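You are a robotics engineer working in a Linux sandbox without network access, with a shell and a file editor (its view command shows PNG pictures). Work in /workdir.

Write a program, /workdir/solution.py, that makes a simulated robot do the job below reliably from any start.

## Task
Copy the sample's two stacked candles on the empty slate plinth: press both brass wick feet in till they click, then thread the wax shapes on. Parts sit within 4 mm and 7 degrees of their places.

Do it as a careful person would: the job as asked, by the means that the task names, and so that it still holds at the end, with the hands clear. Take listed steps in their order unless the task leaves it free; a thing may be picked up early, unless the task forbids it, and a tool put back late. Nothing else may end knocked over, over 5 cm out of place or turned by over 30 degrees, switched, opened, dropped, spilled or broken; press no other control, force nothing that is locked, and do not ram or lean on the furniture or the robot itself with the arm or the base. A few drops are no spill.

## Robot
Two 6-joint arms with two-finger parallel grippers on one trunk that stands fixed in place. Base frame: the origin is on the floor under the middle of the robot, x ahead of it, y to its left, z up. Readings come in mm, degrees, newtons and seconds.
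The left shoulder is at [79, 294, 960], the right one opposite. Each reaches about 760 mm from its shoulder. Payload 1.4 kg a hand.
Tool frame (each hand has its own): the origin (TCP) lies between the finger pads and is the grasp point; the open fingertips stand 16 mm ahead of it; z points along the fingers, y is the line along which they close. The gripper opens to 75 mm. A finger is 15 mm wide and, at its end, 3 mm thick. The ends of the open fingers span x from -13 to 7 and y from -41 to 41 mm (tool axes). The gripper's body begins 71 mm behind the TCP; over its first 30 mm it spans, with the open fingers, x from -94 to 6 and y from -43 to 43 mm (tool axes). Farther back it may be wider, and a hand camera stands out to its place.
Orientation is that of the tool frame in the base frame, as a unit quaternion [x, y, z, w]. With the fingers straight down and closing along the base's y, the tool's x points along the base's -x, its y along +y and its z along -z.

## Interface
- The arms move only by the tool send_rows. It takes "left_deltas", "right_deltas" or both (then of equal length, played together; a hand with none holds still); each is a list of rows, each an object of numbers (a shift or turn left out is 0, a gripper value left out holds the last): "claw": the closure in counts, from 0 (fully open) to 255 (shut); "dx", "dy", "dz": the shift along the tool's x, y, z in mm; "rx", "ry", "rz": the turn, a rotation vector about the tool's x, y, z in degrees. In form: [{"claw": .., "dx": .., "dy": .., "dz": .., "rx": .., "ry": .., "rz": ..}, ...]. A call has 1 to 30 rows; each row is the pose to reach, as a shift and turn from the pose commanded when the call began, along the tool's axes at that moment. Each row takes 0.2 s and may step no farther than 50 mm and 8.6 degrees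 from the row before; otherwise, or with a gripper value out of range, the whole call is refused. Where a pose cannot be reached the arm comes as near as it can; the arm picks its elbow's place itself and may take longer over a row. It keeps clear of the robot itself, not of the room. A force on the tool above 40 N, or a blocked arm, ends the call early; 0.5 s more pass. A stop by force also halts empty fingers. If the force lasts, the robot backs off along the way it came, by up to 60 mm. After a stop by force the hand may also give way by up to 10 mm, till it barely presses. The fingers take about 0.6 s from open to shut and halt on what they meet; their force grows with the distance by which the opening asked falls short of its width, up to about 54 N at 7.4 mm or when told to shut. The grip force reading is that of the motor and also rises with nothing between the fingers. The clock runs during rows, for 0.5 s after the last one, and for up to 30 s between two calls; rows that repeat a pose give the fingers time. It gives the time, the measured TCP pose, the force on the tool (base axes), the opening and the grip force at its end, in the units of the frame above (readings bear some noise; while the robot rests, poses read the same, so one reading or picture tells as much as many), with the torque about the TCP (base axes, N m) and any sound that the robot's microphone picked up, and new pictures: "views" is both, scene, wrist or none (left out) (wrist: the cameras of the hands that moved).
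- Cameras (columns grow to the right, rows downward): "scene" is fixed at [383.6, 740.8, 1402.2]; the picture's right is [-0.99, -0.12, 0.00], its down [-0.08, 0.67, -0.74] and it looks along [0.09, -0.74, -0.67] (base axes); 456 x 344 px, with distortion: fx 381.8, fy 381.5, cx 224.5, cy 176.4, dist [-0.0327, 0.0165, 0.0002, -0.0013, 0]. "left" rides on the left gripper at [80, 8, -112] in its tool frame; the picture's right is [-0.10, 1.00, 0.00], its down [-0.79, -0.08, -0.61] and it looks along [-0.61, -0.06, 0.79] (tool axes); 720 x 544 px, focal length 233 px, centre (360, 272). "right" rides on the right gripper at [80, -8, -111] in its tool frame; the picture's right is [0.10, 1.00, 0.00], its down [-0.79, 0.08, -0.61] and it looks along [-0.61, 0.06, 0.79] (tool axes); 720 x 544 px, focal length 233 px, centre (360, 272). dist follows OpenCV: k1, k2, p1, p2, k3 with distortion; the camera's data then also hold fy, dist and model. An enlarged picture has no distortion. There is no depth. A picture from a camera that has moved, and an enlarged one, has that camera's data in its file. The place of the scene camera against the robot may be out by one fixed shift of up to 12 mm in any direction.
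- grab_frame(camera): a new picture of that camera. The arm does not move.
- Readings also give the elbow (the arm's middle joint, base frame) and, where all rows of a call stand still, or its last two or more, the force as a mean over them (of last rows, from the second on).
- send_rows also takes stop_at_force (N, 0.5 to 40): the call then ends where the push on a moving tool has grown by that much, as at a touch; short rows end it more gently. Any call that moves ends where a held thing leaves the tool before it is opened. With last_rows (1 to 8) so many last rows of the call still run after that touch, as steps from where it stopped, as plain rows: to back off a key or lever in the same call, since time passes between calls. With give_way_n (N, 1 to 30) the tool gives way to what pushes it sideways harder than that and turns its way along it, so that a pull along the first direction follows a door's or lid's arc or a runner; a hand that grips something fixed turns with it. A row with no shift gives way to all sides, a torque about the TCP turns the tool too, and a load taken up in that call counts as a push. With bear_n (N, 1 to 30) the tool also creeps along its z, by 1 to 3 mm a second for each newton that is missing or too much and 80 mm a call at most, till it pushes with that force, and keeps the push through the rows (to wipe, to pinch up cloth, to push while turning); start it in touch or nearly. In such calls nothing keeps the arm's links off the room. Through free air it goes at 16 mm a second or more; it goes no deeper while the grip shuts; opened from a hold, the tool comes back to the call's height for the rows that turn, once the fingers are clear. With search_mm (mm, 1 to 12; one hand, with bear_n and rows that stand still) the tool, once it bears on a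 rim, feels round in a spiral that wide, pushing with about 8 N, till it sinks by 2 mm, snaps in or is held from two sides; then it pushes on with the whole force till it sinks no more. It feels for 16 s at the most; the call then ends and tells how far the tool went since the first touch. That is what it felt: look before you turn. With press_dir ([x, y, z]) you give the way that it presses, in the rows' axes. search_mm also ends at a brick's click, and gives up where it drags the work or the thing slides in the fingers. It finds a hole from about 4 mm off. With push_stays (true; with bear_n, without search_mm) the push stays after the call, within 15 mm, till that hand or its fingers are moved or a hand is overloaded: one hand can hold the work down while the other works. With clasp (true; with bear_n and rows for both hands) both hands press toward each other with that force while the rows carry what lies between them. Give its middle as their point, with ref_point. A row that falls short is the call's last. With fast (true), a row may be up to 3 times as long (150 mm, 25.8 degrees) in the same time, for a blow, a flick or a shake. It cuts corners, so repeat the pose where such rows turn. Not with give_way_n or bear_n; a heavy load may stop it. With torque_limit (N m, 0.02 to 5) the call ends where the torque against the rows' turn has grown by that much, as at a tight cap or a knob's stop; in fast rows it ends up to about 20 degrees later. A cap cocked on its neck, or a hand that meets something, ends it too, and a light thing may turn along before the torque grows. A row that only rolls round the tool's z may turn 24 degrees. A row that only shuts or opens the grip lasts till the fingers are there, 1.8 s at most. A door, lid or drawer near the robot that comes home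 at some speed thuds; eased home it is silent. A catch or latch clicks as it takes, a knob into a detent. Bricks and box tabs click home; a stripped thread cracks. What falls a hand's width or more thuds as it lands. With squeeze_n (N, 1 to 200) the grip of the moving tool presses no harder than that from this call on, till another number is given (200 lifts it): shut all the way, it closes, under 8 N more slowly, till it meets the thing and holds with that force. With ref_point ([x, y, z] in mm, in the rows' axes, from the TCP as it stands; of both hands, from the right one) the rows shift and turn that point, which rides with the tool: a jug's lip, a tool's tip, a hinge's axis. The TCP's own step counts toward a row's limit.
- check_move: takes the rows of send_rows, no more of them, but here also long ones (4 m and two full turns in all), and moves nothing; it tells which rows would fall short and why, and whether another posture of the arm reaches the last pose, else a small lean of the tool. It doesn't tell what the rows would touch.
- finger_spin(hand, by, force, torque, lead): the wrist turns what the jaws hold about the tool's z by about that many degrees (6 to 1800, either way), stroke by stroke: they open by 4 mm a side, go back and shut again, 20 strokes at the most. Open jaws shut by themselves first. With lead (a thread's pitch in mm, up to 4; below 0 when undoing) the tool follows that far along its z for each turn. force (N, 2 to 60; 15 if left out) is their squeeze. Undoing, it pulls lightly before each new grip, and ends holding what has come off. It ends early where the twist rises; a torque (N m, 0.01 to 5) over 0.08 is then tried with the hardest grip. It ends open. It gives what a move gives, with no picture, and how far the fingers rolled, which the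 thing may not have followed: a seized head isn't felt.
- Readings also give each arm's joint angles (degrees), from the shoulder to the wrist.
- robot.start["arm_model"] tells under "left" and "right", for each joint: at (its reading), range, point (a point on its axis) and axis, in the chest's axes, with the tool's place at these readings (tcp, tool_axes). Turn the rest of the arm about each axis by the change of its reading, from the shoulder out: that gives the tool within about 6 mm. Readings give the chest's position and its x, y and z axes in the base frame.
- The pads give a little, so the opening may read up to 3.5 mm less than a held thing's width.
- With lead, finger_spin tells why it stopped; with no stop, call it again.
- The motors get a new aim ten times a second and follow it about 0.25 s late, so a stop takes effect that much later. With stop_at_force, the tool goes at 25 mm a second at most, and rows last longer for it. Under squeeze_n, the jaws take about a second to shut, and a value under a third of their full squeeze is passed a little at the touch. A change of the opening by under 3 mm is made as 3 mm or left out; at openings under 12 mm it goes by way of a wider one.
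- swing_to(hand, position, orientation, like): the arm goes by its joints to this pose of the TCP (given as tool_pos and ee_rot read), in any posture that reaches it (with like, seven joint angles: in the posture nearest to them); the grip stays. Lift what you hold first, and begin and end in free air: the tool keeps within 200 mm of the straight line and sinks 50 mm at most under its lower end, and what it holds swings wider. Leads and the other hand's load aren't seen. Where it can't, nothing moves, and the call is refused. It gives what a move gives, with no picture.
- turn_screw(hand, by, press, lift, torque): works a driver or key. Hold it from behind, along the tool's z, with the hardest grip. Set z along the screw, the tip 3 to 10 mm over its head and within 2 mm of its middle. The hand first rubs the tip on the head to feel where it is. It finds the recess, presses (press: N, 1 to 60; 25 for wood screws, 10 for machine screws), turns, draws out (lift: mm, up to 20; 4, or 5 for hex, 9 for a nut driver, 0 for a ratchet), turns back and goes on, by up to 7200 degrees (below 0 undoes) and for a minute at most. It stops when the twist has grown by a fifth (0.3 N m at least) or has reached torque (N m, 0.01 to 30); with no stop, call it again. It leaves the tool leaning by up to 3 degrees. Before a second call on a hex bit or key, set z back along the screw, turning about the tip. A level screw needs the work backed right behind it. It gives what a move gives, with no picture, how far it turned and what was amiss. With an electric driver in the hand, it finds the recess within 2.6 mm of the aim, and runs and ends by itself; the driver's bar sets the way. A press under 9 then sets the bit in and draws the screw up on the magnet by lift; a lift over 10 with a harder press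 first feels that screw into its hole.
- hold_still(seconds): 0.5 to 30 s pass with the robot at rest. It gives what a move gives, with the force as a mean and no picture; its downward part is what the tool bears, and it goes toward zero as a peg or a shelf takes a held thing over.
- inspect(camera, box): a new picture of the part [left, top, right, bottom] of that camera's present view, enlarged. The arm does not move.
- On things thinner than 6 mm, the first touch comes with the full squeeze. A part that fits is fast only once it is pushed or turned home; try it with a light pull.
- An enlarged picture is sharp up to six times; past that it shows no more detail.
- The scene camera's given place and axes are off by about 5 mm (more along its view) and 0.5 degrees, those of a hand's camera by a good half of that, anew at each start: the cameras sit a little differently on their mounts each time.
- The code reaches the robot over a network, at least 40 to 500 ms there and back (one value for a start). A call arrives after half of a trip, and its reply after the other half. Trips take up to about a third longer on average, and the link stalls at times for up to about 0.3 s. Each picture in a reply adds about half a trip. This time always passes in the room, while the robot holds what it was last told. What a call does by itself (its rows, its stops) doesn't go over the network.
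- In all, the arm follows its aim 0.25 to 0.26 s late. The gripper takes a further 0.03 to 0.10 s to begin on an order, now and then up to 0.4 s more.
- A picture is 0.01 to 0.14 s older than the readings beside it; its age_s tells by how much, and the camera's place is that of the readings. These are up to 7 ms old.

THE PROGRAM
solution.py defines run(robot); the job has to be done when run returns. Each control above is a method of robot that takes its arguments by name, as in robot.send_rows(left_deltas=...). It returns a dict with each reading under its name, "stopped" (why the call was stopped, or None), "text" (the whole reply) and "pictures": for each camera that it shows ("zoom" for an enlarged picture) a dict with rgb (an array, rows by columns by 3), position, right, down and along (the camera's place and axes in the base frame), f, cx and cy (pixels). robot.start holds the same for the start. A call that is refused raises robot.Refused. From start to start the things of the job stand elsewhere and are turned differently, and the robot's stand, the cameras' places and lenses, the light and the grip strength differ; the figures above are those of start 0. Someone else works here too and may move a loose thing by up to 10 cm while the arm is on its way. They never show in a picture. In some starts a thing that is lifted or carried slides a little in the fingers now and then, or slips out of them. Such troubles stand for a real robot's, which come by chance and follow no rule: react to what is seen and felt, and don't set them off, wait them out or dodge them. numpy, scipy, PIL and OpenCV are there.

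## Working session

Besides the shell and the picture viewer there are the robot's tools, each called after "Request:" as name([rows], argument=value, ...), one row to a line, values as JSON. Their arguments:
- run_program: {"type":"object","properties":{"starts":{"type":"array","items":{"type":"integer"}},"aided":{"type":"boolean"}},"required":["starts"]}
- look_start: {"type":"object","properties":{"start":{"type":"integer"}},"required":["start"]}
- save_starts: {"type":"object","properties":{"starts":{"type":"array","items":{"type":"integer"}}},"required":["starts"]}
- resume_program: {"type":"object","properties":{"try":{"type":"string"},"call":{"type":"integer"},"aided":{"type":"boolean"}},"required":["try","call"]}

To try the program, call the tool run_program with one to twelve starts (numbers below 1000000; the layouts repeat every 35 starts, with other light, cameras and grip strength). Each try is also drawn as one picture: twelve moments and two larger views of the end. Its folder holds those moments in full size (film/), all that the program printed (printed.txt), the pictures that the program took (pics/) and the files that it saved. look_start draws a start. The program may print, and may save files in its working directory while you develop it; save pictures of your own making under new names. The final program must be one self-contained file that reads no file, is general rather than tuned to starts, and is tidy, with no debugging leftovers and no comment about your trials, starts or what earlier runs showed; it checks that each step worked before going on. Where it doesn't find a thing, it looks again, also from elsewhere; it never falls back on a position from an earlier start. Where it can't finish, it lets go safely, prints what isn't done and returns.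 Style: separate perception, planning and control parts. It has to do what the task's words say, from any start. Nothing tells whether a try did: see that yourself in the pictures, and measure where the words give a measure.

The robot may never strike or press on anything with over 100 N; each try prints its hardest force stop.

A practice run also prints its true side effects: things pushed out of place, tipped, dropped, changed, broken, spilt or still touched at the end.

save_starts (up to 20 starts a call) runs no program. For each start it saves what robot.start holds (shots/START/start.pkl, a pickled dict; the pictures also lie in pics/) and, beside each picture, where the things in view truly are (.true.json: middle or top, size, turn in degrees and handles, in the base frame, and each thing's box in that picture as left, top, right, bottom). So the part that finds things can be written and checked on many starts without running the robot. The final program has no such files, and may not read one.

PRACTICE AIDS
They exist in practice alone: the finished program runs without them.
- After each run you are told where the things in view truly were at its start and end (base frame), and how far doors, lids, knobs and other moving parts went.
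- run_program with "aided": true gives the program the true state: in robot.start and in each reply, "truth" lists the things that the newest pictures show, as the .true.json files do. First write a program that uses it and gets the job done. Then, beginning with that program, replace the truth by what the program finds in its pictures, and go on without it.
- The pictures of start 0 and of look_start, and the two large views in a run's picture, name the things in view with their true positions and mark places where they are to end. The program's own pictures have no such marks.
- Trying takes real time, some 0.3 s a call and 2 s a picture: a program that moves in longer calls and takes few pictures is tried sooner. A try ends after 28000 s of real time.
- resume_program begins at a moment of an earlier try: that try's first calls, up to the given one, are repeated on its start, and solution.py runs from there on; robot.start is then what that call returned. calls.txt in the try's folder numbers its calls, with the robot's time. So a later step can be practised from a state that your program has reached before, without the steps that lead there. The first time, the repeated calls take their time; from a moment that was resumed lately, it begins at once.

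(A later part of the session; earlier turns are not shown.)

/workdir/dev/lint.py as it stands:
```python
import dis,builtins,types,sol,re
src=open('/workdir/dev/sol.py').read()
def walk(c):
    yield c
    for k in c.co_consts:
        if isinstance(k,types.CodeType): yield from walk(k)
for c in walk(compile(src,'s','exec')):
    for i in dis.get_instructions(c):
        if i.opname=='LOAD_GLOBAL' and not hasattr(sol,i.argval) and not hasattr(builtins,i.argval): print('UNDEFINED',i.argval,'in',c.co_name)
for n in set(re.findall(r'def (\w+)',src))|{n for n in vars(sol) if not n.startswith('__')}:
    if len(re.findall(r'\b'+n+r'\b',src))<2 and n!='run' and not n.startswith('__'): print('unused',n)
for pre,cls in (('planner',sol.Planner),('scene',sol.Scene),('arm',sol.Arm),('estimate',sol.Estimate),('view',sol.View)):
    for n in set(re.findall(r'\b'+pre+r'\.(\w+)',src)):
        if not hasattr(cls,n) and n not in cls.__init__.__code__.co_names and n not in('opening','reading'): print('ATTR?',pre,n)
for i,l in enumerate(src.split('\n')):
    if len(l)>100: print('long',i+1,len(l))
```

```bash
cd /workdir && cat src/g_plan.py src/h_control.py
```

```text
# ======================================================================================
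# Planning
# ======================================================================================

CRUISE = TABLE + SOCKET_FLOOR + WICK_HEIGHT + 25  # above everything on the table
HOVER = 45.0
WAX_LEANS, WICK_LEANS = (-24, -12, 0, 15, 30, 45, 50, 54), (12, 30, 45, 52, 60, 68)
STEEPEST_PRESS = 52  # the greatest lean at which the wrist presses well
GENTLE_DROP = 22.0  # how far a shape may slide down its wick
LEAST_GAP = 6.0
LOOKING_DOWN, LOOKING_ACROSS = (5, 20, 35, 50), (40, 25, 50, 10)  # leans, the best first

# Joint angles of the left arm; the right arm mirrors them.
PARKED = (70, 0, 92, 75, 0, 0)
SURVEY = ((20, 5, 92, 78, 0, 20), (-35, 3, 95, 78, 0, -35), (-30, 25, 66, 76, -12, 70),
          (-30, 30, 55, 76, 0, -25), (-25, 25, 66, 78, 12, -100), (8, 32, 52, 76, 0, -10),
          (15, 25, 66, 78, -12, 95))


def open_width(part):
    return 50.0 if part.shape is FOOT else min(2 * part.shape.radius + 18, FULL_OPENING)


@cache
def hand_spheres(opening):
    """Rows of x, y, z and radius that cover the gripper, the wrist and the camera."""
    finger = []
    for z in np.linspace(14, PALM, 9):
        thickness = np.interp(-z, (-14, 13, 56), (3, 7, 34))
        finger += [(x, y, z) for x in np.linspace(6, z - 21, round((45 - z) / 12))
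                   for y in (0, thickness)]
    half = max(55, opening / 2 + 35)
    body = lattice(np.linspace(6, -94, 8), np.linspace(-half, half, 10), (PALM, -95))
    points = np.vstack([*both_fingers(np.array(finger), opening), body])
    return np.vstack([
        np.pad(points, ((0, 0), (0, 1))),
        lattice((-44,), (0,), (-115, -140, -165), (36,)),
        lattice((-83,), (-20, 0, 20), (-114,), (15,)),
        lattice((5, 25, 45, 65), (0,), (-127,), (14,)),
        lattice((84,), (-10, 10), (-123,), (15,)),
    ])


def placed_spheres(pose, spheres):
    return np.c_[apply(pose, spheres[:, :3]), spheres[:, 3]]


def underside(pose):
    """The height of the hand's lowest point."""
    spheres = placed_spheres(pose, hand_spheres(FULL_OPENING))
    return (spheres[:, Z] - spheres[:, 3]).min()


def forearm_spheres(side, pose):
    """Rows of x, y, z and radius that cover the forearm and the motor in front of the wrist."""
    frames = SHOULDER[side] @ joint_frames(joints_for(invert(SHOULDER[side]) @ pose))
    elbow, wrist, hand = frames[2:5, :3, 3]
    centres = np.vstack([np.linspace(elbow, wrist, 9), np.linspace(wrist, hand, 3)])
    motor = lattice((-50, -74, -98), (-24, 0, 24), WRIST_LINK + np.arange(-48, 25, 24), (16,))
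    return np.vstack([np.c_[centres, [35] * 9 + [45] * 3], placed_spheres(frames[3], motor)])


def headroom(grip):
    """How far up a held part's axis a wick may reach before it nears the gripper's body."""
    origin, axis = invert(grip)[:3, 3], grip[Z, :3]
    length = (PALM - origin[Z]) / min(axis[Z], -0.1)
    return np.inf if origin[X] + length * axis[X] > PALM_EDGE + 5 else length - 6


def grip_for(part, lean):
    """The TCP's pose in a part's frame: as low as the table and the wick let the hand come."""
    grip = hand_pose((0, 0, 0), 0, lean) @ shift(*-GRIP_POINT)
    if part.shape is FOOT:
        return shift(z=max(WICK_HEIGHT - headroom(grip), 40 - underside(grip))) @ grip
    return shift(z=3 - apply(grip, FINGERTIP_CORNERS)[:, Z].min()) @ grip


def levelled(grip):
    """A grip with level jaws that close on the part's axis, as a pinch leaves it."""
    x, _, z = invert(grip)[:3, 3]
    lean = math.degrees(math.atan2(-grip[Z, X], -grip[Z, Z]))
    return hand_pose((0, 0, 0), 0, lean) @ shift(-x, 0, -z)


def reconciled(expected, seen):
    """The grip as seen; a small change in the distance, which shows poorly, counts by half."""
    change = step_between(expected, seen)
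    return shift(x=-change[X] / 2) @ seen if max(abs(change[[X, 3 + Y]])) < 3 else seen


def free_wick(part):
    """How far the wick stands up from a part's seat."""
    return SOCKET_FLOOR + WICK_HEIGHT - part.seat[Z]


def block(pose, length, width, top, radius=0.0):
    """An upright obstacle, as a function that gives the distances of points from it."""
    inverse = invert(pose)

    def distances(points):
        beyond = np.maximum(abs(apply(inverse, points)[:, :2]) - (length / 2, width / 2), 0)
        return norm(np.maximum(np.c_[norm(beyond) - radius, points[:, Z] - top], 0))

    return distances


def post(position, radius, height):
    return block(shift(*position), 0, 0, position[Z] + height, radius)


def heap(cells, top):
    """The obstacle that stands on some cells of the table's grid."""
    aside = CELL * np.minimum(cv2.distanceTransform(1 - cells, cv2.DIST_L2, 3), 1000)

    def distances(points):
        index = np.round((points - GRID[0, 0])[:, :2] / CELL).astype(int)
        row, column = np.clip(index, 0, np.array(cells.shape) - 1).T
        return np.hypot(aside[row, column], np.maximum(points[:, Z] - top, 0))

    return distances


def clearance(spheres, obstacles):
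    return min((distances(spheres[:, :3]) - spheres[:, 3]).min() for distances in obstacles)


@dataclass
class Site:
    """A place at which a part is taken up or put down."""

    position: np.ndarray
    wick: float  # how far a wick stands up from there
    obstacles: list


@dataclass
class Stance:
    """How a hand holds a part at a site."""

    side: str
    grip: np.ndarray  # the TCP's pose in the part's frame
    heading: float
    low: float  # how far above the site the part is when the hand can go no lower
    high: float  # the same, when the hand is clear of the site
    ease: float = 0.0  # up to 1, with room to spare in the joints and round the hand

    def at(self, position, rise=0.0):
        return shift(*(position + UP * rise)) @ turn(Z, self.heading) @ self.grip


class Planner:
    """Chooses arms, grips, viewpoints and routes."""

    def __init__(self, scene):
        self.scene, self.estimate = scene, scene.estimate

    def obstacles(self, ignoring):
        scene, found = self.scene, []
        for thing in set(scene.known("standing", "mounted")) - set(ignoring) - {scene.sample}:
            if thing.shape:
                found.append(post(thing.position, thing.shape.radius, thing.shape.height))
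            else:
                found.append(block(thing.pose, *PLINTH_SIZE[:2], TABLE + PLINTH_SIZE[Z]))
            if thing.shape is FOOT:
                found.append(post(thing.position, 10, WICK_HEIGHT + 5))
        found.append(block(scene.sample.pose, *PLINTH_SIZE[:2], TABLE + PLINTH_SIZE[Z]))
        found += [post(apply(scene.sample.pose, (x, 0, SOCKET_FLOOR)), DISC.radius + 4, WICK_HEIGHT)
                  for x in SOCKETS]
        found += [post(shoulder[:3, 3], 75, 300) for shoulder in SHOULDER.values()]
        found.append(block(shift(*SHELF.mean(axis=0)), *np.ptp(SHELF, axis=0)[:2], SHELF.max()))
        return found + [heap(scene.clutter(), TABLE + 55)]

    def table_site(self, part, position):
        return Site(position, WICK_HEIGHT if part.shape is FOOT else 0.0, self.obstacles([part]))

    def seat_site(self, part):
        obstacles = self.obstacles([part, self.scene.plinth, *self.scene.below(part)])
        return Site(self.scene.seat_of(part), free_wick(part), obstacles)

    def leeway(self, side, pose):
        """How far the joints are from their limits at a pose."""
        joints = self.estimate.rough_joints_at(side, pose)
        return np.minimum(joints - JOINT_RANGE[:, 0], JOINT_RANGE[:, 1] - joints).min()

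    def stance(self, side, grip, opening, site, headings=range(0, 360, 10)):
        """The easiest stance with a given grip at a site, or None."""
        low = max(site.wick - headroom(grip), 0.0)
        high = max(site.wick + 10 - apply(grip, FINGERTIP_CORNERS)[:, Z].min(), HOVER)
        best = None
        for heading in headings:
            stance = Stance(side, grip, heading, low, high)
            pose = stance.at(site.position, low)
            leeway = self.leeway(side, stance.at(site.position, high))
            if leeway < 1:
                continue
            spheres = np.vstack([placed_spheres(pose, hand_spheres(opening)),
                                 forearm_spheres(side, pose)])
            room = min(min(leeway, self.leeway(side, pose)) / 10,
                       (clearance(spheres, site.obstacles) - LEAST_GAP) / 18, 1)
            twist = abs(self.estimate.rough_joints_at(side, pose)[4:]).sum()
            stance.ease = room * (1 - twist / 1000)
            if stance.ease > (best.ease if best else 0):
                best = stance
        return best

    def carry(self, part, source, target, leans):
        """The merit of the best way to carry a part between two sites, and its two stances."""
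        best = (-np.inf, None, None)
        for side, lean in product(SIDES, leans):
            grip = grip_for(part, lean)
            put = self.stance(side, grip, open_width(part), target)
            take = put and self.stance(side, grip, open_width(part), source)
            if take:
                merit = (min(take.ease, put.ease) - put.low / 50 - (put.low > GENTLE_DROP)
                         - abs(lean - 15) / 300 - max(lean - 45, 0) / 18)
                best = max(best, (merit, take, put), key=lambda option: option[0])
        return best

    def free_spots(self, part):
        """Places in the middle of the table with room for a part, the nearest first."""
        cells = GRID[::8, ::8][(self.scene.seen & self.scene.explained)[::8, ::8]]
        cells = cells[(abs(cells[:, :2] - (420, 0)) < (160, 420)).all(axis=1)]
        gaps = np.min([distances(cells) for distances in self.obstacles([part])], axis=0)
        return sorted(cells[gaps > part.shape.radius + 28], key=lambda cell: norm(
            cell - part.position) + norm(cell - self.scene.plinth.position))

    def next_move(self, part):
        """The stance to take a part up in, and the spot at which it has to change hands, if any."""
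        source, seat = self.table_site(part, part.position), self.seat_site(part)
        leans = last_leans = WAX_LEANS
        if part.shape is FOOT:
            leans, last_leans = WICK_LEANS, [lean for lean in WICK_LEANS if lean <= STEEPEST_PRESS]
        merit, take, _ = self.carry(part, source, seat, last_leans)
        move = take, None
        for tried, spot in enumerate(self.free_spots(part)):
            if merit > -0.5 - tried / 20:
                break
            stop = Site(spot, source.wick, source.obstacles)
            first, take, _ = self.carry(part, source, stop, leans)
            second = self.carry(part, stop, seat, last_leans)[0] if take else first
            if min(first, second) - 0.8 > merit:
                merit, move = min(first, second) - 0.8, (take, spot)
        if move[0] is None:
            raise Unfinished(f"no hand can bring the {part.name} to its place")
        return move

    def pinch(self, wick):
        """The stance in which to pinch a mounted wick above its shapes."""
        stack = [part for part in self.scene.known("mounted") if part.seat[X] == wick.seat[X]]
        height = max(sum(part.shape.height for part in stack) + 13, 105)
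        site = Site(self.scene.seat_of(wick), WICK_HEIGHT, self.obstacles(stack))
        grips = [hand_pose(UP * height, 0, lean) @ shift(*-GRIP_POINT) for lean in (12, 30, 45)]
        stances = [self.stance(side, grip, open_width(wick), site)
                   for grip, side in product(grips, SIDES)]
        if not any(stances):
            raise Unfinished("no hand can reach a wick whose foot has come out")
        return max(filter(None, stances), key=lambda stance: min(stance.ease, 0.6))

    def assign_sockets(self):
        """Give each wick the socket on its own side."""
        sockets = sorted(SOCKETS, key=lambda x: x * self.scene.plinth.pose[Y, X])
        for wick, x in zip(sorted(self.scene.wicks, key=lambda wick: wick.position[Y]), sockets):
            wick.seat = np.array([x, 0, SOCKET_FLOOR])

    def posed(self, side, joints):
        sign = SIDES[side]
        return self.estimate.tool_pose(side, np.multiply(joints, (sign, 1, 1, 1, sign, sign)))

    def lookout(self, stance, position):
        """A pose above a stance, drawn back so far that the camera sees its site."""
        lean = math.degrees(math.asin(stance.grip[X, Z]))
        for back in np.linspace(3 * max(lean - 20, 0), 0, 4):
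            pose = stance.at(position - back * turn(Z, stance.heading)[:3, X], CRUISE - position[Z])
            if self.leeway(stance.side, pose) > 0 and self.in_front(stance.side, pose):
                break
        return pose

    def viewpoints(self, point, leans):
        """Arms and poses from which a point shows beside the fingers, each from another side."""
        found = []
        for side, lean, heading in product(SIDES, leans, range(0, 360, 30)):
            pose = hand_pose(point, heading, lean) @ shift(x=-30)
            pose = pose @ shift(z=(underside(pose) - CRUISE) / math.cos(math.radians(lean)))
            leeway = self.leeway(side, pose)
            if leeway > 3 and self.in_front(side, pose):
                found.append((leans.index(lean) - min(leeway, 30) / 12, heading, side, pose))
        while found:
            _, heading, side, pose = min(found, key=lambda option: option[0])
            found = [option for option in found if 45 < (option[1] - heading) % 360 < 315]
            yield side, pose

    def tour(self, side, thing, leans):
        """Arms and poses from which to look for a thing: where it was, and then all over."""
        if thing.pose is not None:
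            yield from list(self.viewpoints(thing.position, leans))[:3]
        for side in sorted(SIDES, key=lambda other: other != side):
            yield from ((side, self.posed(side, joints)) for joints in SURVEY)
        for y, x in product(range(-450, 451, 180), (330, 500, 670)):
            yield from list(self.viewpoints((x, y, TABLE), leans))[:1]

    def in_front(self, side, pose):
        """Whether a hand is clear of both shoulders."""
        shoulders = [post(shoulder[:3, 3], 75, 300) for shoulder in SHOULDER.values()]
        return clearance(placed_spheres(pose, hand_spheres(FULL_OPENING)), shoulders) > 20

    def aloft(self, side, pose, hang=0.0):
        """The reachable pose nearest to one raised until what hangs from it clears everything."""
        for _ in range(3):
            rise = max(CRUISE - min(underside(pose), pose[Z, 3] - hang), 0)
            joints = self.estimate.joints_at(side, shift(z=rise) @ pose)
            within = np.clip(joints, *JOINT_RANGE.T)
            if np.array_equal(joints, within):
                return shift(z=rise) @ pose
            joints[[1, 3]] -= (within[2] - joints[2]) / 2  # keeps the aim as the elbow bends
            pose = self.estimate.tool_pose(side, np.clip(joints, *JOINT_RANGE.T))
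        return pose

    def route(self, side, start, goal, hang=0.0):
        """Poses that lead up from start and over everything to the place above goal."""
        first, last = (self.estimate.joints_at(side, self.aloft(side, pose, hang))
                       for pose in (start, goal))
        count = 2 + math.ceil((abs(last - first) / (2.5, 2.5, 3, 4, 4, 4.5)).max())
        shares = (1 - np.cos(np.linspace(0, math.pi, count))) / 2
        poses = [self.estimate.tool_pose(side, first + (last - first) * share) for share in shares]
        return [self.aloft(side, pose, hang) for pose in poses]


# ======================================================================================
# Control
# ======================================================================================

ROW_SHIFT, ROW_TURN, MOST_ROWS = 45.0, 8.0, 30
HEADING_PLAY = 0.11  # backlash of the first joint, to either side
WIDE_BOX, FULL_BOX = [90, 0, 630, 408], [0, 0, 720, 544]
WAX_SQUEEZE, FULL_SQUEEZE = 10, 200


def pose_from(position, axes):
    pose = shift(*position)
    pose[:3, :3] = Rotation.from_matrix(np.transpose(axes)).as_matrix()
    return pose


def camera_reading(picture):
    return pose_from(picture["position"], [picture[axis] for axis in ("right", "down", "along")])


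def camera_mount(start, side):
    """The pose of a hand's camera in its tool frame, as the robot gives it."""
    model = start["arm_model"][side]
    tool = pose_from(np.add(model["tcp"], start["chest position"]), model["tool_axes"])
    return invert(tool) @ camera_reading(start["pictures"][side])


def subdivide(start, poses, pace):
    """Poses filled in so that no step is longer than pace or turns more than a row may."""
    path = []
    for before, pose in zip([start, *poses], poses):
        step = step_between(before, pose)
        count = max(math.ceil(max(norm(step[:3]) / pace, norm(step[3:]) / ROW_TURN)), 1)
        path += [nudged(before, step * (i + 1) / count) for i in range(count)]
    return path


class Ear:
    """Keeps count of the wick feet that are heard to click in and to pop out."""

    def __init__(self):
        self.latched, self.popped = 0, False

    def listen(self, reply):
        sounds = reply.get("heard") or ""
        self.latched = max(self.latched + sounds.count("snap") - sounds.count("pop"), 0)
        self.popped |= "pop" in sounds


class Arm:
    """One arm with its gripper and camera, moved in true poses."""

    def __init__(self, robot, side, estimate, ear):
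        self.robot, self.side, self.estimate, self.ear = robot, side, estimate, ear
        self.focal = robot.start["pictures"][side]["f"]
        self.joints = None
        self._note(robot.start)
        self.aim = self.reading  # the pose last commanded, as the robot reads poses
        self.trim = np.zeros(6)  # what the joints' aims need on top, against friction and load

    @property
    def pose(self):
        return self.estimate.tool_pose(self.side, self.joints)

    def follow(self, poses, pace=ROW_SHIFT, opening=None):
        """Go through poses, by at most pace mm a row, and come to rest at the last."""
        self._send([self._aim_for(pose) for pose in (*poses, poses[-1])], pace, opening)

    def settle(self, goal, pace=15, tolerance=1.0):
        """Go to a pose, and correct until the TCP lies within tolerance of it."""
        self.follow([goal], pace)
        for _ in range(6):
            miss = norm((goal - self.pose)[:3, 3] * (1, 1, 0.6))
            if miss < tolerance:
                return
            if miss > 10:
                break
            self.trim += 0.45 * (self.estimate.joints_at(self.side, goal) - self.joints)
            self._send([self._aim_for(goal)])
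        if norm((goal - self.pose)[:3, 3]) > 4:
            raise Setback("something holds the hand back")

    def push(self, pose, forces):
        """Press down at a pose with one force after another."""
        self._send([self._aim_for(pose, -force * UP) for force in forces])

    def stir(self, pose, radius, force):
        """Rub once round a pose while pressing down."""
        angles = radius + np.linspace(0, math.tau, 13)
        ways = [*np.c_[np.cos(angles), np.sin(angles), 0 * angles], np.zeros(3), np.zeros(3)]
        self._send([self._aim_for(shift(*radius * way) @ pose, force * (0.4 * way - UP))
                    for way in ways], pace=6)

    def close(self, part):
        squeeze = FULL_SQUEEZE if part.shape is FOOT else WAX_SQUEEZE
        for _ in range(3):
            before = self.opening
            self._send([self.aim], opening=0, squeeze_n=squeeze)
            if before - self.opening < 1:
                break

    def open(self, opening):
        self._send([self.aim] * 3, opening=opening)

    def shot(self, box=WIDE_BOX):
        reply = self.robot.inspect(camera=self.side, box=box)
        picture = reply["pictures"]["zoom"]
        self.ear.listen(reply)
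        self._note_reading(camera_reading(picture) @ invert(self.estimate.mounts[self.side]))
        return Shot(self.side, self.joints, self.opening, picture)

    def box_round(self, points, margin):
        """The part of the camera's view that shows some points with margin mm round them."""
        local = apply(invert(self.estimate.camera_pose(self.side, self.pose)), points)
        size, scales = np.array(FULL_BOX[2:]), self.focal / np.maximum(local[:, 2:], 10)
        low = np.clip(((local[:, :2] - margin) * scales).min(axis=0) + size / 2, 0, size)
        high = np.clip(((local[:, :2] + margin) * scales).max(axis=0) + size / 2, 0, size)
        half = size / 2 * np.clip(((high - low) / size).max(), 1 / 6, 1)
        middle = np.clip((low + high) / 2, half, size - half)
        return [round(edge) for edge in (*(middle - half), *(middle + half))]

    def _aim_for(self, pose, force=(0, 0, 0)):
        """The command under which the soft joints bring the TCP to a pose and exert a force."""
        joints = self.estimate.joints_at(self.side, pose)
        frames = joint_frames(joints)
        torques = np.cross(joint_axes(frames), frames[6, :3, 3] - frames[:6, :3, 3]) @ force / 1000
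        joints += self.trim + (JOINT_GIVE + self.estimate[self.side][SAG]) * torques
        return SHOULDER[self.side] @ joint_frames(joints)[-1]

    def _send(self, aims, pace=ROW_SHIFT, opening=None, **options):
        aims = subdivide(self.aim, aims, pace)
        for first in range(0, len(aims), MOST_ROWS):
            rows = []
            for aim in aims[first:first + MOST_ROWS]:
                step = step_between(np.eye(4), invert(self.aim) @ aim)
                rows.append(dict(zip(("dx", "dy", "dz", "rx", "ry", "rz"), step.tolist())))
            if opening is not None:
                rows[0]["claw"] = round(255 * (1 - opening / FULL_OPENING))
            try:
                reply = self.robot.send_rows(**{f"{self.side}_deltas": rows}, **options)
            except self.robot.Refused as refusal:
                raise Setback(f"a move was refused: {refusal}") from refusal
            self._note(reply)
            self.aim = aim
            if reply["stopped"] or "out of reach" in reply["text"]:
                self.aim = self.reading
                raise Setback(reply["stopped"] or "a pose was out of reach")

    def _note(self, reply):
        axes = Rotation.from_quat(reply[f"{self.side}_ee_rot"]).as_matrix().T
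        self._note_reading(pose_from(reply[f"{self.side}_tool_pos"], axes))
        self.opening = reply[f"{self.side}_gripper_width"]
        self.ear.listen(reply)

    def _note_reading(self, reading):
        joints = joints_for(invert(SHOULDER[self.side]) @ reading)
        if self.joints is not None:
            joints[0] += np.clip(self.joints[0] - joints[0], -HEADING_PLAY, HEADING_PLAY)
        self.reading, self.joints = reading, joints
```

```bash
cd /workdir && cat src/j_job.py; cat dev/w.py dev/build.sh
```

```text
# ======================================================================================
# The job
# ======================================================================================

ATTEMPTS = 5
PRESS_RAMP = np.array([0.3, 0.45, 0.6, 0.7, 0.8, 0.9, 1, 1, 1, 0.8, 0.6, 0.4, 0.2, 0, 0])
PRESS_FORCES = (20, 26, 32)
SEARCH_OFFSETS = ((0, 0), (-2.5, 0), (2.5, 0), (0, 2.5), (0, -2.5), (0, 0))
CREEP = 1.4  # how far a level hand gets ahead as it starts to sink


class Job:
    """Leads one arm at a time through the steps, while the other one is parked."""

    def __init__(self, robot):
        self.scene = Scene({side: camera_mount(robot.start, side) for side in SIDES})
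        self.planner = Planner(self.scene)
        self.ear = Ear()
        self.arms = {side: Arm(robot, side, self.scene.estimate, self.ear) for side in SIDES}
        self.arm = self.arms["left"]
        self.load = self.grip = None  # the part in the hand, and the TCP's pose in its frame

    # Moving and looking

    def travel(self, side, pose, opening=None):
        """Bring a hand over everything to the place above a pose."""
        if side != self.arm.side:
            self.park()
            self.arm = self.arms[side]
        hang = self.grip[Z, 3] if self.load else 0.0
        self.arm.trim[:] = 0
        self.arm.follow(self.planner.route(side, self.arm.pose, pose, hang), opening=opening)

    def park(self):
        self.travel(self.arm.side, self.planner.posed(self.arm.side, PARKED))

    def look(self, thing=None, margin=30):
        """Update the scene from the working hand's camera. Tells whether a thing was seen."""
        box = self.arm.box_round(apply(thing.pose, thing.cloud), margin) if thing else FULL_BOX
        if self.load:
            self.load.pose = self.arm.pose @ invert(self.grip)
        return thing in self.scene.observe(self.arm.shot(box))

    def look_until(self, done, thing, leans=LOOKING_DOWN):
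        """Look at a thing, or for it, from one place after another until a test holds."""
        if done():
            return True
        for side, pose in self.planner.tour(self.arm.side, thing, leans):
            self.travel(side, pose)
            self.look()
            if done():
                return True
        return False

    def find(self, thing):
        if not self.look_until(lambda: thing.state != "missing", thing):
            raise Unfinished(f"the {thing.name} is nowhere to be seen")

    def survey(self):
        """Map the table and calibrate both arms."""
        shots = []
        for side in ("right", "left"):
            calibrated = False
            for joints in SURVEY:
                self.travel(side, self.planner.posed(side, joints))
                shots.append(self.arm.shot())
                calibrated = calibrated or self.scene.calibrate_mount(shots[-1])
        self.scene.calibrate_arms(shots)
        for shot in shots:
            self.scene.observe(shot)

    def study_sample(self):
        """Find out which way the plinths face, and where each part belongs."""
        scene = self.scene

        def facing_known(plinth):
            return scene.plate_votes[plinth] >= CERTAIN

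        def candles_read():
            return scene.read_sample(self.arm.shot(self.arm.box_round(scene.sample_axes(), 35)))

        self.find(scene.sample)
        self.find(scene.plinth)
        for plinth in (scene.sample, scene.plinth):
            if not self.look_until(partial(facing_known, plinth), plinth, LOOKING_ACROSS):
                raise Unfinished(f"the front of the {plinth.name} cannot be made out")
        if not self.look_until(candles_read, scene.sample, LOOKING_ACROSS):
            raise Unfinished("the sample cannot be read")
        for part in scene.wicks + scene.wax:
            self.find(part)
        self.planner.assign_sockets()

    # Handling a part

    def take(self, part, stance):
        arm, planned = self.arms[stance.side], part.position.copy()

        def check_place(seen):
            if part.state != "standing" or norm(part.position - planned) > 10:
                raise Setback(f"the {part.name} is not where it was")
            if not seen:
                part.state = "missing"
                raise Setback(f"the {part.name} does not show under the hand")

        self.travel(arm.side, self.planner.lookout(stance, planned), open_width(part))
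        self.look()
        check_place(True)
        self.travel(arm.side, stance.at(part.position, stance.high))
        arm.settle(stance.at(part.position, stance.high), pace=25, tolerance=5)
        arm.follow([stance.at(part.position, 35)], pace=20)
        check_place(self.look(part) or self.look(part, 90))
        arm.settle(stance.at(part.position, 12), tolerance=2)
        arm.settle(stance.at(part.position), pace=6, tolerance=1.3)
        arm.close(part)
        self.load, self.grip, part.state = part, levelled(invert(part.pose) @ arm.pose), "held"
        self.check_load()
        arm.follow([shift(z=45) @ arm.pose], pace=12)
        self.check_load()

    def check_load(self):
        if not self.holding():
            raise Setback(f"the {self.load.name} is not in the hand")

    def holding(self):
        shape = self.load.shape
        if shape is FOOT:
            return 0.7 < self.arm.opening < 5
        return shape.radius < self.arm.opening < 2 * shape.radius + 3

    def check_grip(self):
        """See how the part now sits in the hand."""
        self.check_load()
        part, arm = self.load, self.arm
        box = arm.box_round(apply(arm.pose @ invert(self.grip), part.cloud), 18)
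        grip = self.scene.measure_grip(arm.shot(box), part, self.grip)
        if grip is not None:
            self.grip = reconciled(self.grip, levelled(grip))

    def let_go(self, position, stance):
        """Open the hand over a place and rise; the part counts as missing until it is seen."""
        part, self.load = self.load, None
        part.pose, part.state = shift(*position), "missing"
        self.arm.open(open_width(part))
        self.arm.follow([stance.at(position, stance.high)], pace=18)
        self.look(part, 60)

    def stance_at(self, site):
        stance = self.planner.stance(self.arm.side, self.grip, open_width(self.load), site)
        if stance is None:
            raise Setback(f"the hand cannot get there with the {self.load.name}")
        return stance

    def put_down(self, position):
        stance = self.stance_at(self.planner.table_site(self.load, position))
        self.travel(stance.side, stance.at(position, stance.high))
        self.arm.settle(stance.at(position, 12), pace=20, tolerance=2)
        self.arm.follow([stance.at(position, -2)], pace=4)
        self.let_go(position, stance)

    def bring_over_seat(self):
        """Carry the load to the plinth, which is checked on the way. Gives the stance there."""
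        plinth, part = self.scene.plinth, self.load
        for _ in range(3):
            site = self.planner.seat_site(part)
            stance = self.stance_at(site)
            self.travel(stance.side, self.planner.lookout(stance, site.position))
            self.check_load()
            if not self.look(plinth):
                self.look()
            if plinth.state == "missing":
                break
            if norm(self.scene.seat_of(part) - site.position) < 10:
                self.travel(stance.side, stance.at(site.position, stance.high))
                return stance
        raise Setback("the plinth is not where it was")

    def poise(self, stance, rise, offset):
        """Hold the load exactly over its seat. Gives the hand's pose for the seat itself."""
        self.check_grip()
        self.look(self.scene.plinth, 10)
        stance.grip = self.grip
        aside = apply(turn(Z, stance.heading), (offset[X] - CREEP * self.grip[X, Z], offset[Y], 0))
        seated = stance.at(self.scene.seat_of(self.load) + aside)
        self.arm.settle(shift(z=rise) @ seated, pace=8, tolerance=0.8)
        return seated

    def height_over(self, pose):
        return (self.arm.pose - pose)[Z, 3]

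    def press_in(self, wick):
        """Set the held wick's foot into its socket and press it until it clicks."""
        stance, arm = self.bring_over_seat(), self.arm
        for offset in SEARCH_OFFSETS:
            arm.follow([stance.at(self.scene.seat_of(wick), 30)], pace=18)
            seated = self.poise(stance, 7.5, offset)
            arm.push(shift(z=4) @ seated, (0, 1, 2, 3, 3))
            for radius in (1.5, 3, 4.5, 6):
                if self.height_over(seated) > 2.2:
                    arm.stir(shift(z=3) @ seated, radius, 3)
            if self.height_over(seated) < 2.2 and self.press(len(self.mounted_wicks()) + 1):
                return self.let_go(self.scene.seat_of(wick), stance)
        raise Setback("a wick's foot did not click in")

    def press(self, wanted):
        """Press down on a pinched wick, harder each time, until so many feet have clicked in."""
        pose = self.arm.pose
        for force in PRESS_FORCES:
            self.arm.push(pose, force * PRESS_RAMP)
            if self.ear.latched >= wanted:
                return True
        return False

    def mounted_wicks(self):
        return [wick for wick in self.scene.wicks if wick.state == "mounted"]

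    def refasten(self):
        """Press the mounted wicks in again if one of them was heard to come out."""
        wicks, hand = self.mounted_wicks(), self.arm.pose[:3, 3]
        for wick in 3 * sorted(wicks, key=lambda wick: norm(wick.position - hand)):
            if self.ear.latched >= len(wicks) and not self.ear.popped:
                return
            stance = self.planner.pinch(wick)
            self.travel(stance.side, self.planner.lookout(stance, wick.position), open_width(wick))
            if not self.look(self.scene.plinth):
                raise Setback("the plinth does not show under the hand")
            self.travel(stance.side, stance.at(wick.position, stance.high))
            self.arm.settle(stance.at(wick.position), pace=8)
            self.arm.close(wick)
            self.ear.popped = False
            self.press(len(wicks))
            self.arm.open(open_width(wick))
        if self.ear.latched < len(wicks):
            raise Unfinished("a wick's foot does not stay in")

    def thread(self, part):
        """Lower the held shape onto its wick."""
        stance, arm = self.bring_over_seat(), self.arm
        tip = free_wick(part)
        for offset in SEARCH_OFFSETS:
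            arm.follow([stance.at(self.scene.seat_of(part), tip + 20)], pace=12)
            seated = self.poise(stance, tip + 3.5, offset)
            arm.follow([shift(z=tip - 14) @ seated], pace=3)
            if self.height_over(seated) < tip - 5:
                arm.follow([shift(z=max(tip - headroom(self.grip), 0)) @ seated], pace=6)
                return self.let_go(self.scene.seat_of(part), stance)
        raise Setback(f"the {part.name} did not go onto its wick")

    def recover(self):
        """Empty the hand after a setback."""
        part = self.load
        if part is None:
            return
        self.arm.close(part)
        if self.holding():
            for spot in self.planner.free_spots(part):
                if self.planner.stance(self.arm.side, self.grip, open_width(part),
                                       self.planner.table_site(part, spot)):
                    return self.put_down(spot)
            raise Unfinished(f"there is no room to put the {part.name} down")
        part.pose, part.state, self.load = shift(*self.arm.pose[:2, 3], TABLE), "missing", None
        self.arm.open(FULL_OPENING)

    def mount(self, part):
        """Bring a part to its seat, and see it there."""
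        for _ in range(ATTEMPTS):
            try:
                self.recover()
                self.find(self.scene.plinth)
                self.find(part)
                self.refasten()
                if part.state == "mounted":
                    return
                stance, stop = self.planner.next_move(part)
                self.take(part, stance)
                if stop is not None:
                    self.put_down(stop)
                elif part.shape is FOOT:
                    self.press_in(part)
                else:
                    self.thread(part)
            except Setback as setback:
                print(f"Trying again: {setback}.")
        raise Unfinished(f"the {part.name} could not be brought to its place")

    def work(self):
        self.survey()
        self.study_sample()
        for part in self.scene.wicks + sorted(self.scene.wax, key=lambda part: part.seat[Z]):
            self.mount(part)


def run(robot):
    job = Job(robot)
    try:
        job.work()
    except (Setback, Unfinished) as reason:
        left = [part.name for part in job.scene.wicks + job.scene.wax if part.state != "mounted"]
        print(f"Not done, as {reason}. Not in place: {', '.join(left)}.")
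    with suppress(Setback, Unfinished):
        job.recover()
        job.park()


import pickle as _pk, time as _tm, zlib as _zl, traceback as _tb, json as _js
np.set_printoptions(precision=1,suppress=True,linewidth=220)
class _Proxy:
    def __init__(s,r): s.r=r;s.start=r.start;s.Refused=r.Refused;s.n=0;s.t=0;s.truth=None;s.T={}
    def __getattr__(s,k):
        def f(**a):
            r=getattr(s.r,k)(**a);s.n+=1;s.t=r.get('t',s.t)
            if r.get('pictures'): s.truth=r.get('truth')
            if r.get('heard') or r.get('stopped'): _log('   HEARD',r.get('heard'),r.get('stopped'))
            for l in r['text'].split('\n'):
                if 'out of reach' in l: _log('   TEXT',l)
            return r
        return f
_L=[];_S={};_G={}
def _log(*a): _L.append(f"{_G['p'].n:4d} {_G['p'].t:6.1f} "+' '.join(map(str,a)))
def _tn(t): return t['name'].replace(' wax','').replace(' slate','').replace('finished ','')
def _true(th):
    c=[t for t in _G['p'].truth or [] if _tn(t)==th.name]
    return min(c,key=lambda t:norm(np.array(t['centre'])[:2]-th.position[:2])) if c else None
def _wrap(cls,name,post=None,pre=None):
    f=getattr(cls,name)
    def g(self,*a,**k):
        c=pre(self,*a,**k) if pre else None
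        r=f(self,*a,**k)
        if post: post(self,r,c,*a,**k)
        return r
    setattr(cls,name,g)
def _state(sc):
    e=sc.estimate;key=lambda k:k if isinstance(k,str) else sc.things.index(k)
    return _pk.dumps(dict(mounts=e.mounts,slots={key(k):v for k,v in e.slots.items()},mean=e.mean,cov=e.covariance,eye=e.last_eye,wood=sc.wood,votes={key(k):v for k,v in sc.plate_votes.items()},seen=np.packbits(sc.seen),expl=np.packbits(sc.explained),things=[(t.pose,t.state,t.seat) for t in sc.things]))
def _snap(kind):
    def pre(sc,shot,*a):
        d=dict(kind=kind,side=shot.side,joints=shot.joints.copy(),opening=shot.opening,pic={k:v for k,v in shot.picture.items() if k!='rgb'},truth=shot.truth,state=_state(sc),args=[sc.things.index(x) if isinstance(x,Thing) else x for x in a])
        _S[shot.n,kind]=d;return [(t.state,None if t.pose is None else t.position.copy()) for t in sc.things],_tm.process_time()
    return pre
def _shot(a,r,c,*x,**k): r.n=_G['p'].n;r.truth=_G['p'].truth
def _obs(sc,r,c,shot):
    ch=[f"{t.name}:{s}>{t.state}@{t.position[:2]}" for t,(s,p) in zip(sc.things,c[0]) if s!=t.state or (s=='standing' and norm(p-t.position)>4)]
    _log(f'  look #{shot.n} {shot.side} f{shot.picture["f"]:.0f} n={len(r)}{" P" if sc.plinth in r else ""} {_tm.process_time()-c[1]:.1f}s',*ch)
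def _gd(g):
    l=levelled(g);return f"lean {math.degrees(math.asin(l[0,2])):.1f} tcp {l[[0,2],3]} y {invert(g)[1,3]:.1f} roll {math.degrees(g[2,1]):.1f}"
_wrap(Arm,'shot',_shot)
_wrap(Scene,'observe',_obs,_snap('observe'))
_wrap(Scene,'measure_grip',lambda s,r,c,shot,p,g:_log(f'  grip #{shot.n} w {shot.opening} was',_gd(g),'now',None if r is None else _gd(r)),_snap('grip'))
_wrap(Scene,'read_sample',lambda s,r,c,shot:_log(f'  read #{shot.n}',r,[p.name for p in sorted(s.wax,key=lambda p:tuple(p.seat))] if r else ''),_snap('read'))
_wrap(Scene,'calibrate_mount',lambda s,r,c,shot:_log('  mount',shot.side,r))
_wrap(Arm,'settle',lambda a,r,c,g,*x,**k:_log('  settle',_G['p'].n-c,(a.pose-g)[:3,3]),lambda *a,**k:_G['p'].n)
_wrap(Arm,'close',lambda a,r,c,*x:_log('  close',a.opening))
_wrap(Job,'height_over',lambda j,r,c,p:_log('  over',(j.arm.pose-p)[:3,3]) if '  over' not in _L[-1] or not _L[-1].startswith(f"{_G['p'].n:4d}") else 0)
_wrap(Job,'let_go',None,lambda j,pos,st:_log('  let go',(j.arm.pose-st.at(pos))[:3,3]))
_wrap(Job,'mount',None,lambda j,p:_log('== ',p.name))
_wrap(Job,'stance_at',lambda j,r,c,s:_log(f'  stance h{r.heading} low {r.low:.0f} ease {r.ease:.2f}'))
_wrap(Planner,'next_move',lambda s,r,c,p,*a:_log(f'  plan {p.position[:2]} {r[0].side} h{r[0].heading} ease {r[0].ease:.2f}',_gd(r[0].grip),'via',r[1],f'{_tm.process_time()-c:.1f}s'),lambda *a:_tm.process_time())
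_wrap(Job,'__init__',lambda j,*a:_G.update(job=j))
_wrap(Setback,'__init__',lambda s,r,c,m:_log('SETBACK',m))
_run=run
_ORDER=(['footed wick','red disc','cream rosette','green saucer','yellow disc','pink rosette','blue cone'],['footed wick','teal disc','orange ball','purple rosette','cream saucer','red ball'])
def _check(p):
    T={}
    for c in ('scene','left','right'):
        for t in p.grab_frame(camera=c).get('truth') or []: T[t['name'],tuple(t['centre'])]=t
        if not T or len([t for t in T.values() if 'sample' not in t['name']])>=14: break
    T=list(T.values());pl=[t for t in T if 'plinth' in t['name']]
    if not pl: return 'no truth'
    P=shift(*pl[0]['centre'][:2],740)@turn(Z,pl[0]['yaw']);bad=[];H={f'{c} {s.name}':s.height for c,s in WAX_SHAPES}
    for x,l in zip(SOCKETS,_ORDER):
        z=29
        for n in l:
            w=apply(P,(x,0,z+H[n]/2 if n in H else 86));z+=H.get(n,0)
            c=[(norm(w-t['centre']),t) for t in T if _tn(t)==n]
            if not c: bad.append(n+' unseen');continue
            d,t=min(c,key=lambda c:c[0])
            if d>3 or min(t['tilt'],180-t['tilt'] if 'cone' not in n else 999)>4 or (n not in H and t['centre'][2]>826): bad.append(f"{n} {t['centre']-w} tilt {t['tilt']}")
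    return 'OK' if not bad else 'BAD '+'; '.join(bad)
def run(robot):
    p=_G['p']=_Proxy(robot);t0=_tm.process_time()
    try: _run(p)
    except Exception: print(_tb.format_exc()[-150:]);_log(_tb.format_exc())
    m=f'RESULT {_check(p)} calls {p.n} t {p.t} cpu {_tm.process_time()-t0:.0f}';_log(m);print(m[:60])
    open('log.txt','w').write('\n'.join(_L)+'\n');_pk.dump(_S,open('snaps.pkl','wb'))
#!/bin/bash
# usage: build.sh extra files appended
cd /workdir; cat src/[a-z]_*.py > solution.py; cp solution.py dev/sol.py; for f in "$@"; do cat dev/$f >> solution.py; done; python3 -m py_compile solution.py
cd dev; python3 lint.py
```

```bash
cd /workdir/dev && cat rp.py g1.py ed.py ev.py; wc -l rr.py
```

```text
from sol import *
import pickle,glob,os,sys
from vz import *
from mont import mont
from functools import lru_cache
def rdir(r):
    a,_,b=str(r).partition('.');return glob.glob(f'/workdir/runs/{int(a):03d}_start{b or "*"}')[0]
@lru_cache(2)
def snaps(r): return pickle.load(open(rdir(r)+'/snaps.pkl','rb'))
@lru_cache(9)
def pics(r):
    ns=[int(l.split()[0]) for l in open(rdir(r)+'/calls.txt') if 'inspect' in l];fs=sorted(glob.glob(rdir(r)+'/pics/*_zoom.png'),key=lambda f:int(os.path.basename(f).split('_')[0]))
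    return dict(zip(ns,fs))
def load(r,n,kind=None):
    S=snaps(r);d=next(v for k,v in S.items() if k[0]==n and kind in (None,k[1]));s=pickle.loads(d['state'])
    sc=Scene(s['mounts']);e=sc.estimate;key=lambda k:k if isinstance(k,str) else sc.things[k]
    e.slots={key(k):v for k,v in s['slots'].items()};e.mean,e.covariance,e.last_eye=s['mean'],s['cov'],s['eye'];sc.wood=s['wood']
    sc.plate_votes={key(k):v for k,v in s['votes'].items()}
    sc.seen,sc.explained=(np.unpackbits(s[k])[:sc.seen.size].reshape(sc.seen.shape).astype(bool) for k in ('seen','expl'))
    for t,v in zip(sc.things,s['things']): t.pose,t.state,t.seat=v[:3]
    rgb=cv2.imread(pics(r)[n])[...,::-1].copy()
    sh=Shot(d['side'],d['joints'],d['opening'],dict(d['pic'],rgb=rgb));sh.truth=d['truth'];sh.n=n
    return sc,sh,[sc.things[a] if isinstance(a,int) else a for a in d['args']]
def outl(v,cloud,pose,n=90): return apply(pose,silhouette(cloud,n)(v,pose)[0])
from rp import *
ims=[];L=[]
for a in sys.argv[1:]:
    r,n=a.split(':');n=int(n);sc,sh,(p,g)=load(r,n,'grip');m=sc.measure_grip(sh,p,g);v=sc.view(sh);v.pose=sc.estimate.camera_pose(sh.side,np.eye(4))
    ims.append(draw(v,[outl(v,p.cloud,invert(x)) for x in (g,m) if x is not None],size=520));L.append(a)
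mont(ims,3,'a.png',labels=L)
def sub(p,a,b,new):
    p='/workdir/src/'+p;s=open(p).read();assert s.count(a)==1,(p,a,s.count(a));i=s.index(a);j=s.index(b,i) if b else len(s);open(p,'w').write(s[:i]+new+s[j:])
def rep(p,a,b):
    p='/workdir/src/'+p;s=open(p).read();assert s.count(a)==1,(p,a,s.count(a));open(p,'w').write(s.replace(a,b))
import sys,glob,re
for a in sys.argv[1:]:
  a,_,b=a.partition('.')
  for d in sorted(glob.glob(f'/workdir/runs/{int(a):03d}_start{b or "*"}'),key=lambda d:int(d.split('start')[-1])):
    try: L=open(d+'/log.txt').read().split('\n')
    except OSError: print(d,'no log');continue
    print('#',d.split('/')[-1],L[-2][12:200]);cur='';over=0;grips=0
    for l in L+['9999    0.0 ==  end']:
        n=l[:4].strip()
        if '== ' in l:
            if over>1: print('  ',n,cur,'overs',over,'grips',grips)
            cur=l.split('==')[1].strip();over=grips=0
        over+='  over' in l;grips+='  grip' in l
        if 'SETBACK' in l or 'TEXT' in l or ('HEARD' in l and 'HEARD snap None' not in l) or 'now None' in l or ('via' in l and 'via None' not in l): print('  ',n,cur,'|',re.sub(r'stopped in row \d+ |; the commanded.*','',l[12:].strip())[:110])
        m=re.search(r'let go \[(.*)\]',l)
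        if m and float(m[1].split()[2])>25: print('  ',n,cur,l[12:])
        if 'look #' in l and cur:
            ch=[c for c in re.findall(r'([a-z]+ ?[a-z]*:\w+>\w+@\[.*?\])',l.split('s ',1)[-1] if 's ' in l else '') if not c.startswith(cur+':missing>mounted')]
            if ch: print('  ',n,'look',*[re.sub(r'\.\d*','',c).replace('standing','S').replace('missing','M') for c in ch])
37 rr.py
```

```bash
cd /workdir && awk '$1>=30 && $1<=110' runs/019_start11/log.txt | cut -c1-200; awk '$1>=40 && $1<=85' runs/019_start9/log.txt | cut -c1-200; cd dev; python3 g1.py 19.11:57 19.9:55; cat vz.py
```

```text
  32   94.5   look #4 right f311 n=6 0.5s red disc:missing>standing@[616.1  98.2] footed wick:missing>standing@[ 557.1 -143.1]
  32   94.5   look #6 right f311 n=8 0.6s yellow disc:missing>standing@[495.2 264.3] cream rosette:missing>standing@[416.3 251.9] footed wick:missing>standing@[371.1 333.4]
  32   94.5   look #8 right f311 n=7 P 0.5s empty plinth:missing>standing@[506.5  82.1] red ball:missing>standing@[ 616.7 -226.5]
  32   94.5   look #10 right f311 n=11 P 0.5s cream saucer:missing>standing@[351.  159.4]
  32   94.5   look #12 right f311 n=8 P 0.5s sample:missing>standing@[785.  176.4]
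  32   94.5   look #14 right f311 n=3 0.1s
  32   94.5   look #16 right f311 n=2 0.1s
  32   94.5   look #20 left f311 n=11 P 0.4s
  32   94.5   look #22 left f311 n=10 P 0.3s
  32   94.5   look #24 left f311 n=10 P 0.3s
  32   94.5   look #26 left f311 n=12 P 0.4s
  32   94.5   look #28 left f311 n=8 P 0.3s
  32   94.5   look #30 left f311 n=5 P 0.2s
  32   94.5   look #32 left f311 n=5 P 0.2s
  33   94.5   read #33 False 
  35  107.8   look #35 left f233 n=2 0.1s
  36  107.8   read #36 True ['red disc', 'cream rosette', 'green saucer', 'yellow disc', 'pink rosette', 'blue cone', 'teal disc', 'orange ball', 'purple rosette', 'cream saucer', 'red ball']
  36  107.8 ==  footed wick
  36  107.8   plan [ 556.2 -143.2] right h20 ease 0.99 lean 30.0 tcp [-3.  72.4] y 0.0 roll 0.0 via None 0.2s
  41  126.6   look #41 right f233 n=9 P 0.3s
  43  130.2   settle 1 [ 0.3 -1.8  3.4]
  45  131.6   look #45 right f902 n=1 0.1s
  46  133.1   settle 1 [ 0.5 -0.7  2.4]
  49  136.2   settle 3 [ 0.5 -0.7 -0.3]
  51  138.3   close 1.7
  52  139.9   stance h40 low 1 ease 0.99
  54  143.3   look #54 right f617 n=3 P 0.2s
  57  148.4   grip #57 w 1.7 was lean 30.0 tcp [-3.3 70.7] y 0.0 roll 0.0 now None
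  58  148.4   look #58 right f503 n=3 P 0.2s
  59  150.5 SETBACK something holds the hand back
  60  151.3   close 1.7
  60  151.3   stance h20 low 1 ease 0.99
  62  156.9 SETBACK something holds the hand back
  63  157.7   close 1.7
  63  157.7   stance h20 low 1 ease 0.99
  65  162.7 SETBACK something holds the hand back
  66  163.5   close 1.7
  66  163.5   stance h20 low 1 ease 0.99
  68  168.2 SETBACK something holds the hand back
  69  169.0   close 1.7
  69  169.0   stance h20 low 1 ease 0.99
  71  173.7 SETBACK something holds the hand back
  72  174.6   close 1.7
  72  174.6   stance h20 low 1 ease 0.99
  74  179.3 SETBACK something holds the hand back
  75  179.3 RESULT BAD footed wick [  69.2 -201.   -15. ] tilt 0; red disc [108.2 -34.  -29. ] tilt 0; cream rosette [-91.8 116.  -45. ] tilt 0; green saucer [-160.8 -485.   -63. ] tilt 0; yellow disc
  40  122.2   look #40 right f233 n=6 0.2s
  42  127.1   settle 1 [-0.6 -1.2  1.9]
  44  128.7   look #44 right f728 n=1 0.1s
  45  130.2   settle 1 [-0.  -0.3  2.4]
  47  132.5   settle 2 [ 0.4 -0.4  0.6]
  49  134.6   close 1.9
  50  136.2   stance h50 low 0 ease 0.99
  52  141.9   look #52 right f457 n=6 P 0.2s
  55  149.9   grip #55 w 1.9 was lean 52.2 tcp [-3.9 54. ] y 0.0 roll 0.0 now None
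  56  149.9   look #56 right f344 n=4 P 0.2s
  63  157.0 SETBACK something holds the hand back
  64  157.8   close 1.9
  64  157.8   stance h50 low 0 ease 1.00
  73  173.4 SETBACK something holds the hand back
  74  174.3   close 1.9
  74  174.3   stance h50 low 0 ease 1.00
  75  176.1    HEARD thud stopped in row 6 (right hand): the held thing left the tool; the commanded pose is now the measured one
  75  176.1 SETBACK stopped in row 6 (right hand): the held thing left the tool; the commanded pose is now the measured one
  76  176.9   close 0.0
  82  201.3   look #82 left f233 n=13 P 0.3s footed wick:missing>standing@[363.4  46. ]
  82  201.3   plan [363.4  46. ] left h10 ease 0.92 lean 30.0 tcp [-3.  72.4] y 0.0 roll 0.0 via None 0.2s
  84  204.1   look #84 left f233 n=15 P 0.3s
import numpy as np,cv2
def draw(v,sets,centre=None,r=None,size=480,gain=1.0):
    if centre is None: M=np.array([[size/720,0,0],[0,size/720,0.]]);wh=(size,int(size*544/720))
    else:
        c=v.project(centre);r=v.scale(centre)*r;k=size/2/r;M=np.array([[k,0,size/2-c[0]*k],[0,k,size/2-c[1]*k]]);wh=(size,size)
    im=cv2.warpAffine((np.clip(v.image*gain,0,1)*255).astype(np.uint8)[...,::-1].copy(),M,wh,flags=cv2.INTER_CUBIC)
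    for pts,col in zip(sets,((0,255,0),(0,0,255),(255,255,0),(255,0,255))*20):
        px=v.project(pts) if pts.shape[-1]==3 else pts
        for q in px: cv2.circle(im,tuple(np.round(16*(M@np.r_[np.clip(q,-3000,3000),1])).astype(int)),12,col,-1,cv2.LINE_AA,4)
    return im
def ring(r,z,n=60):
    a=np.linspace(0,6.283,n);return np.c_[r*np.cos(a),r*np.sin(a),a*0+z]
```

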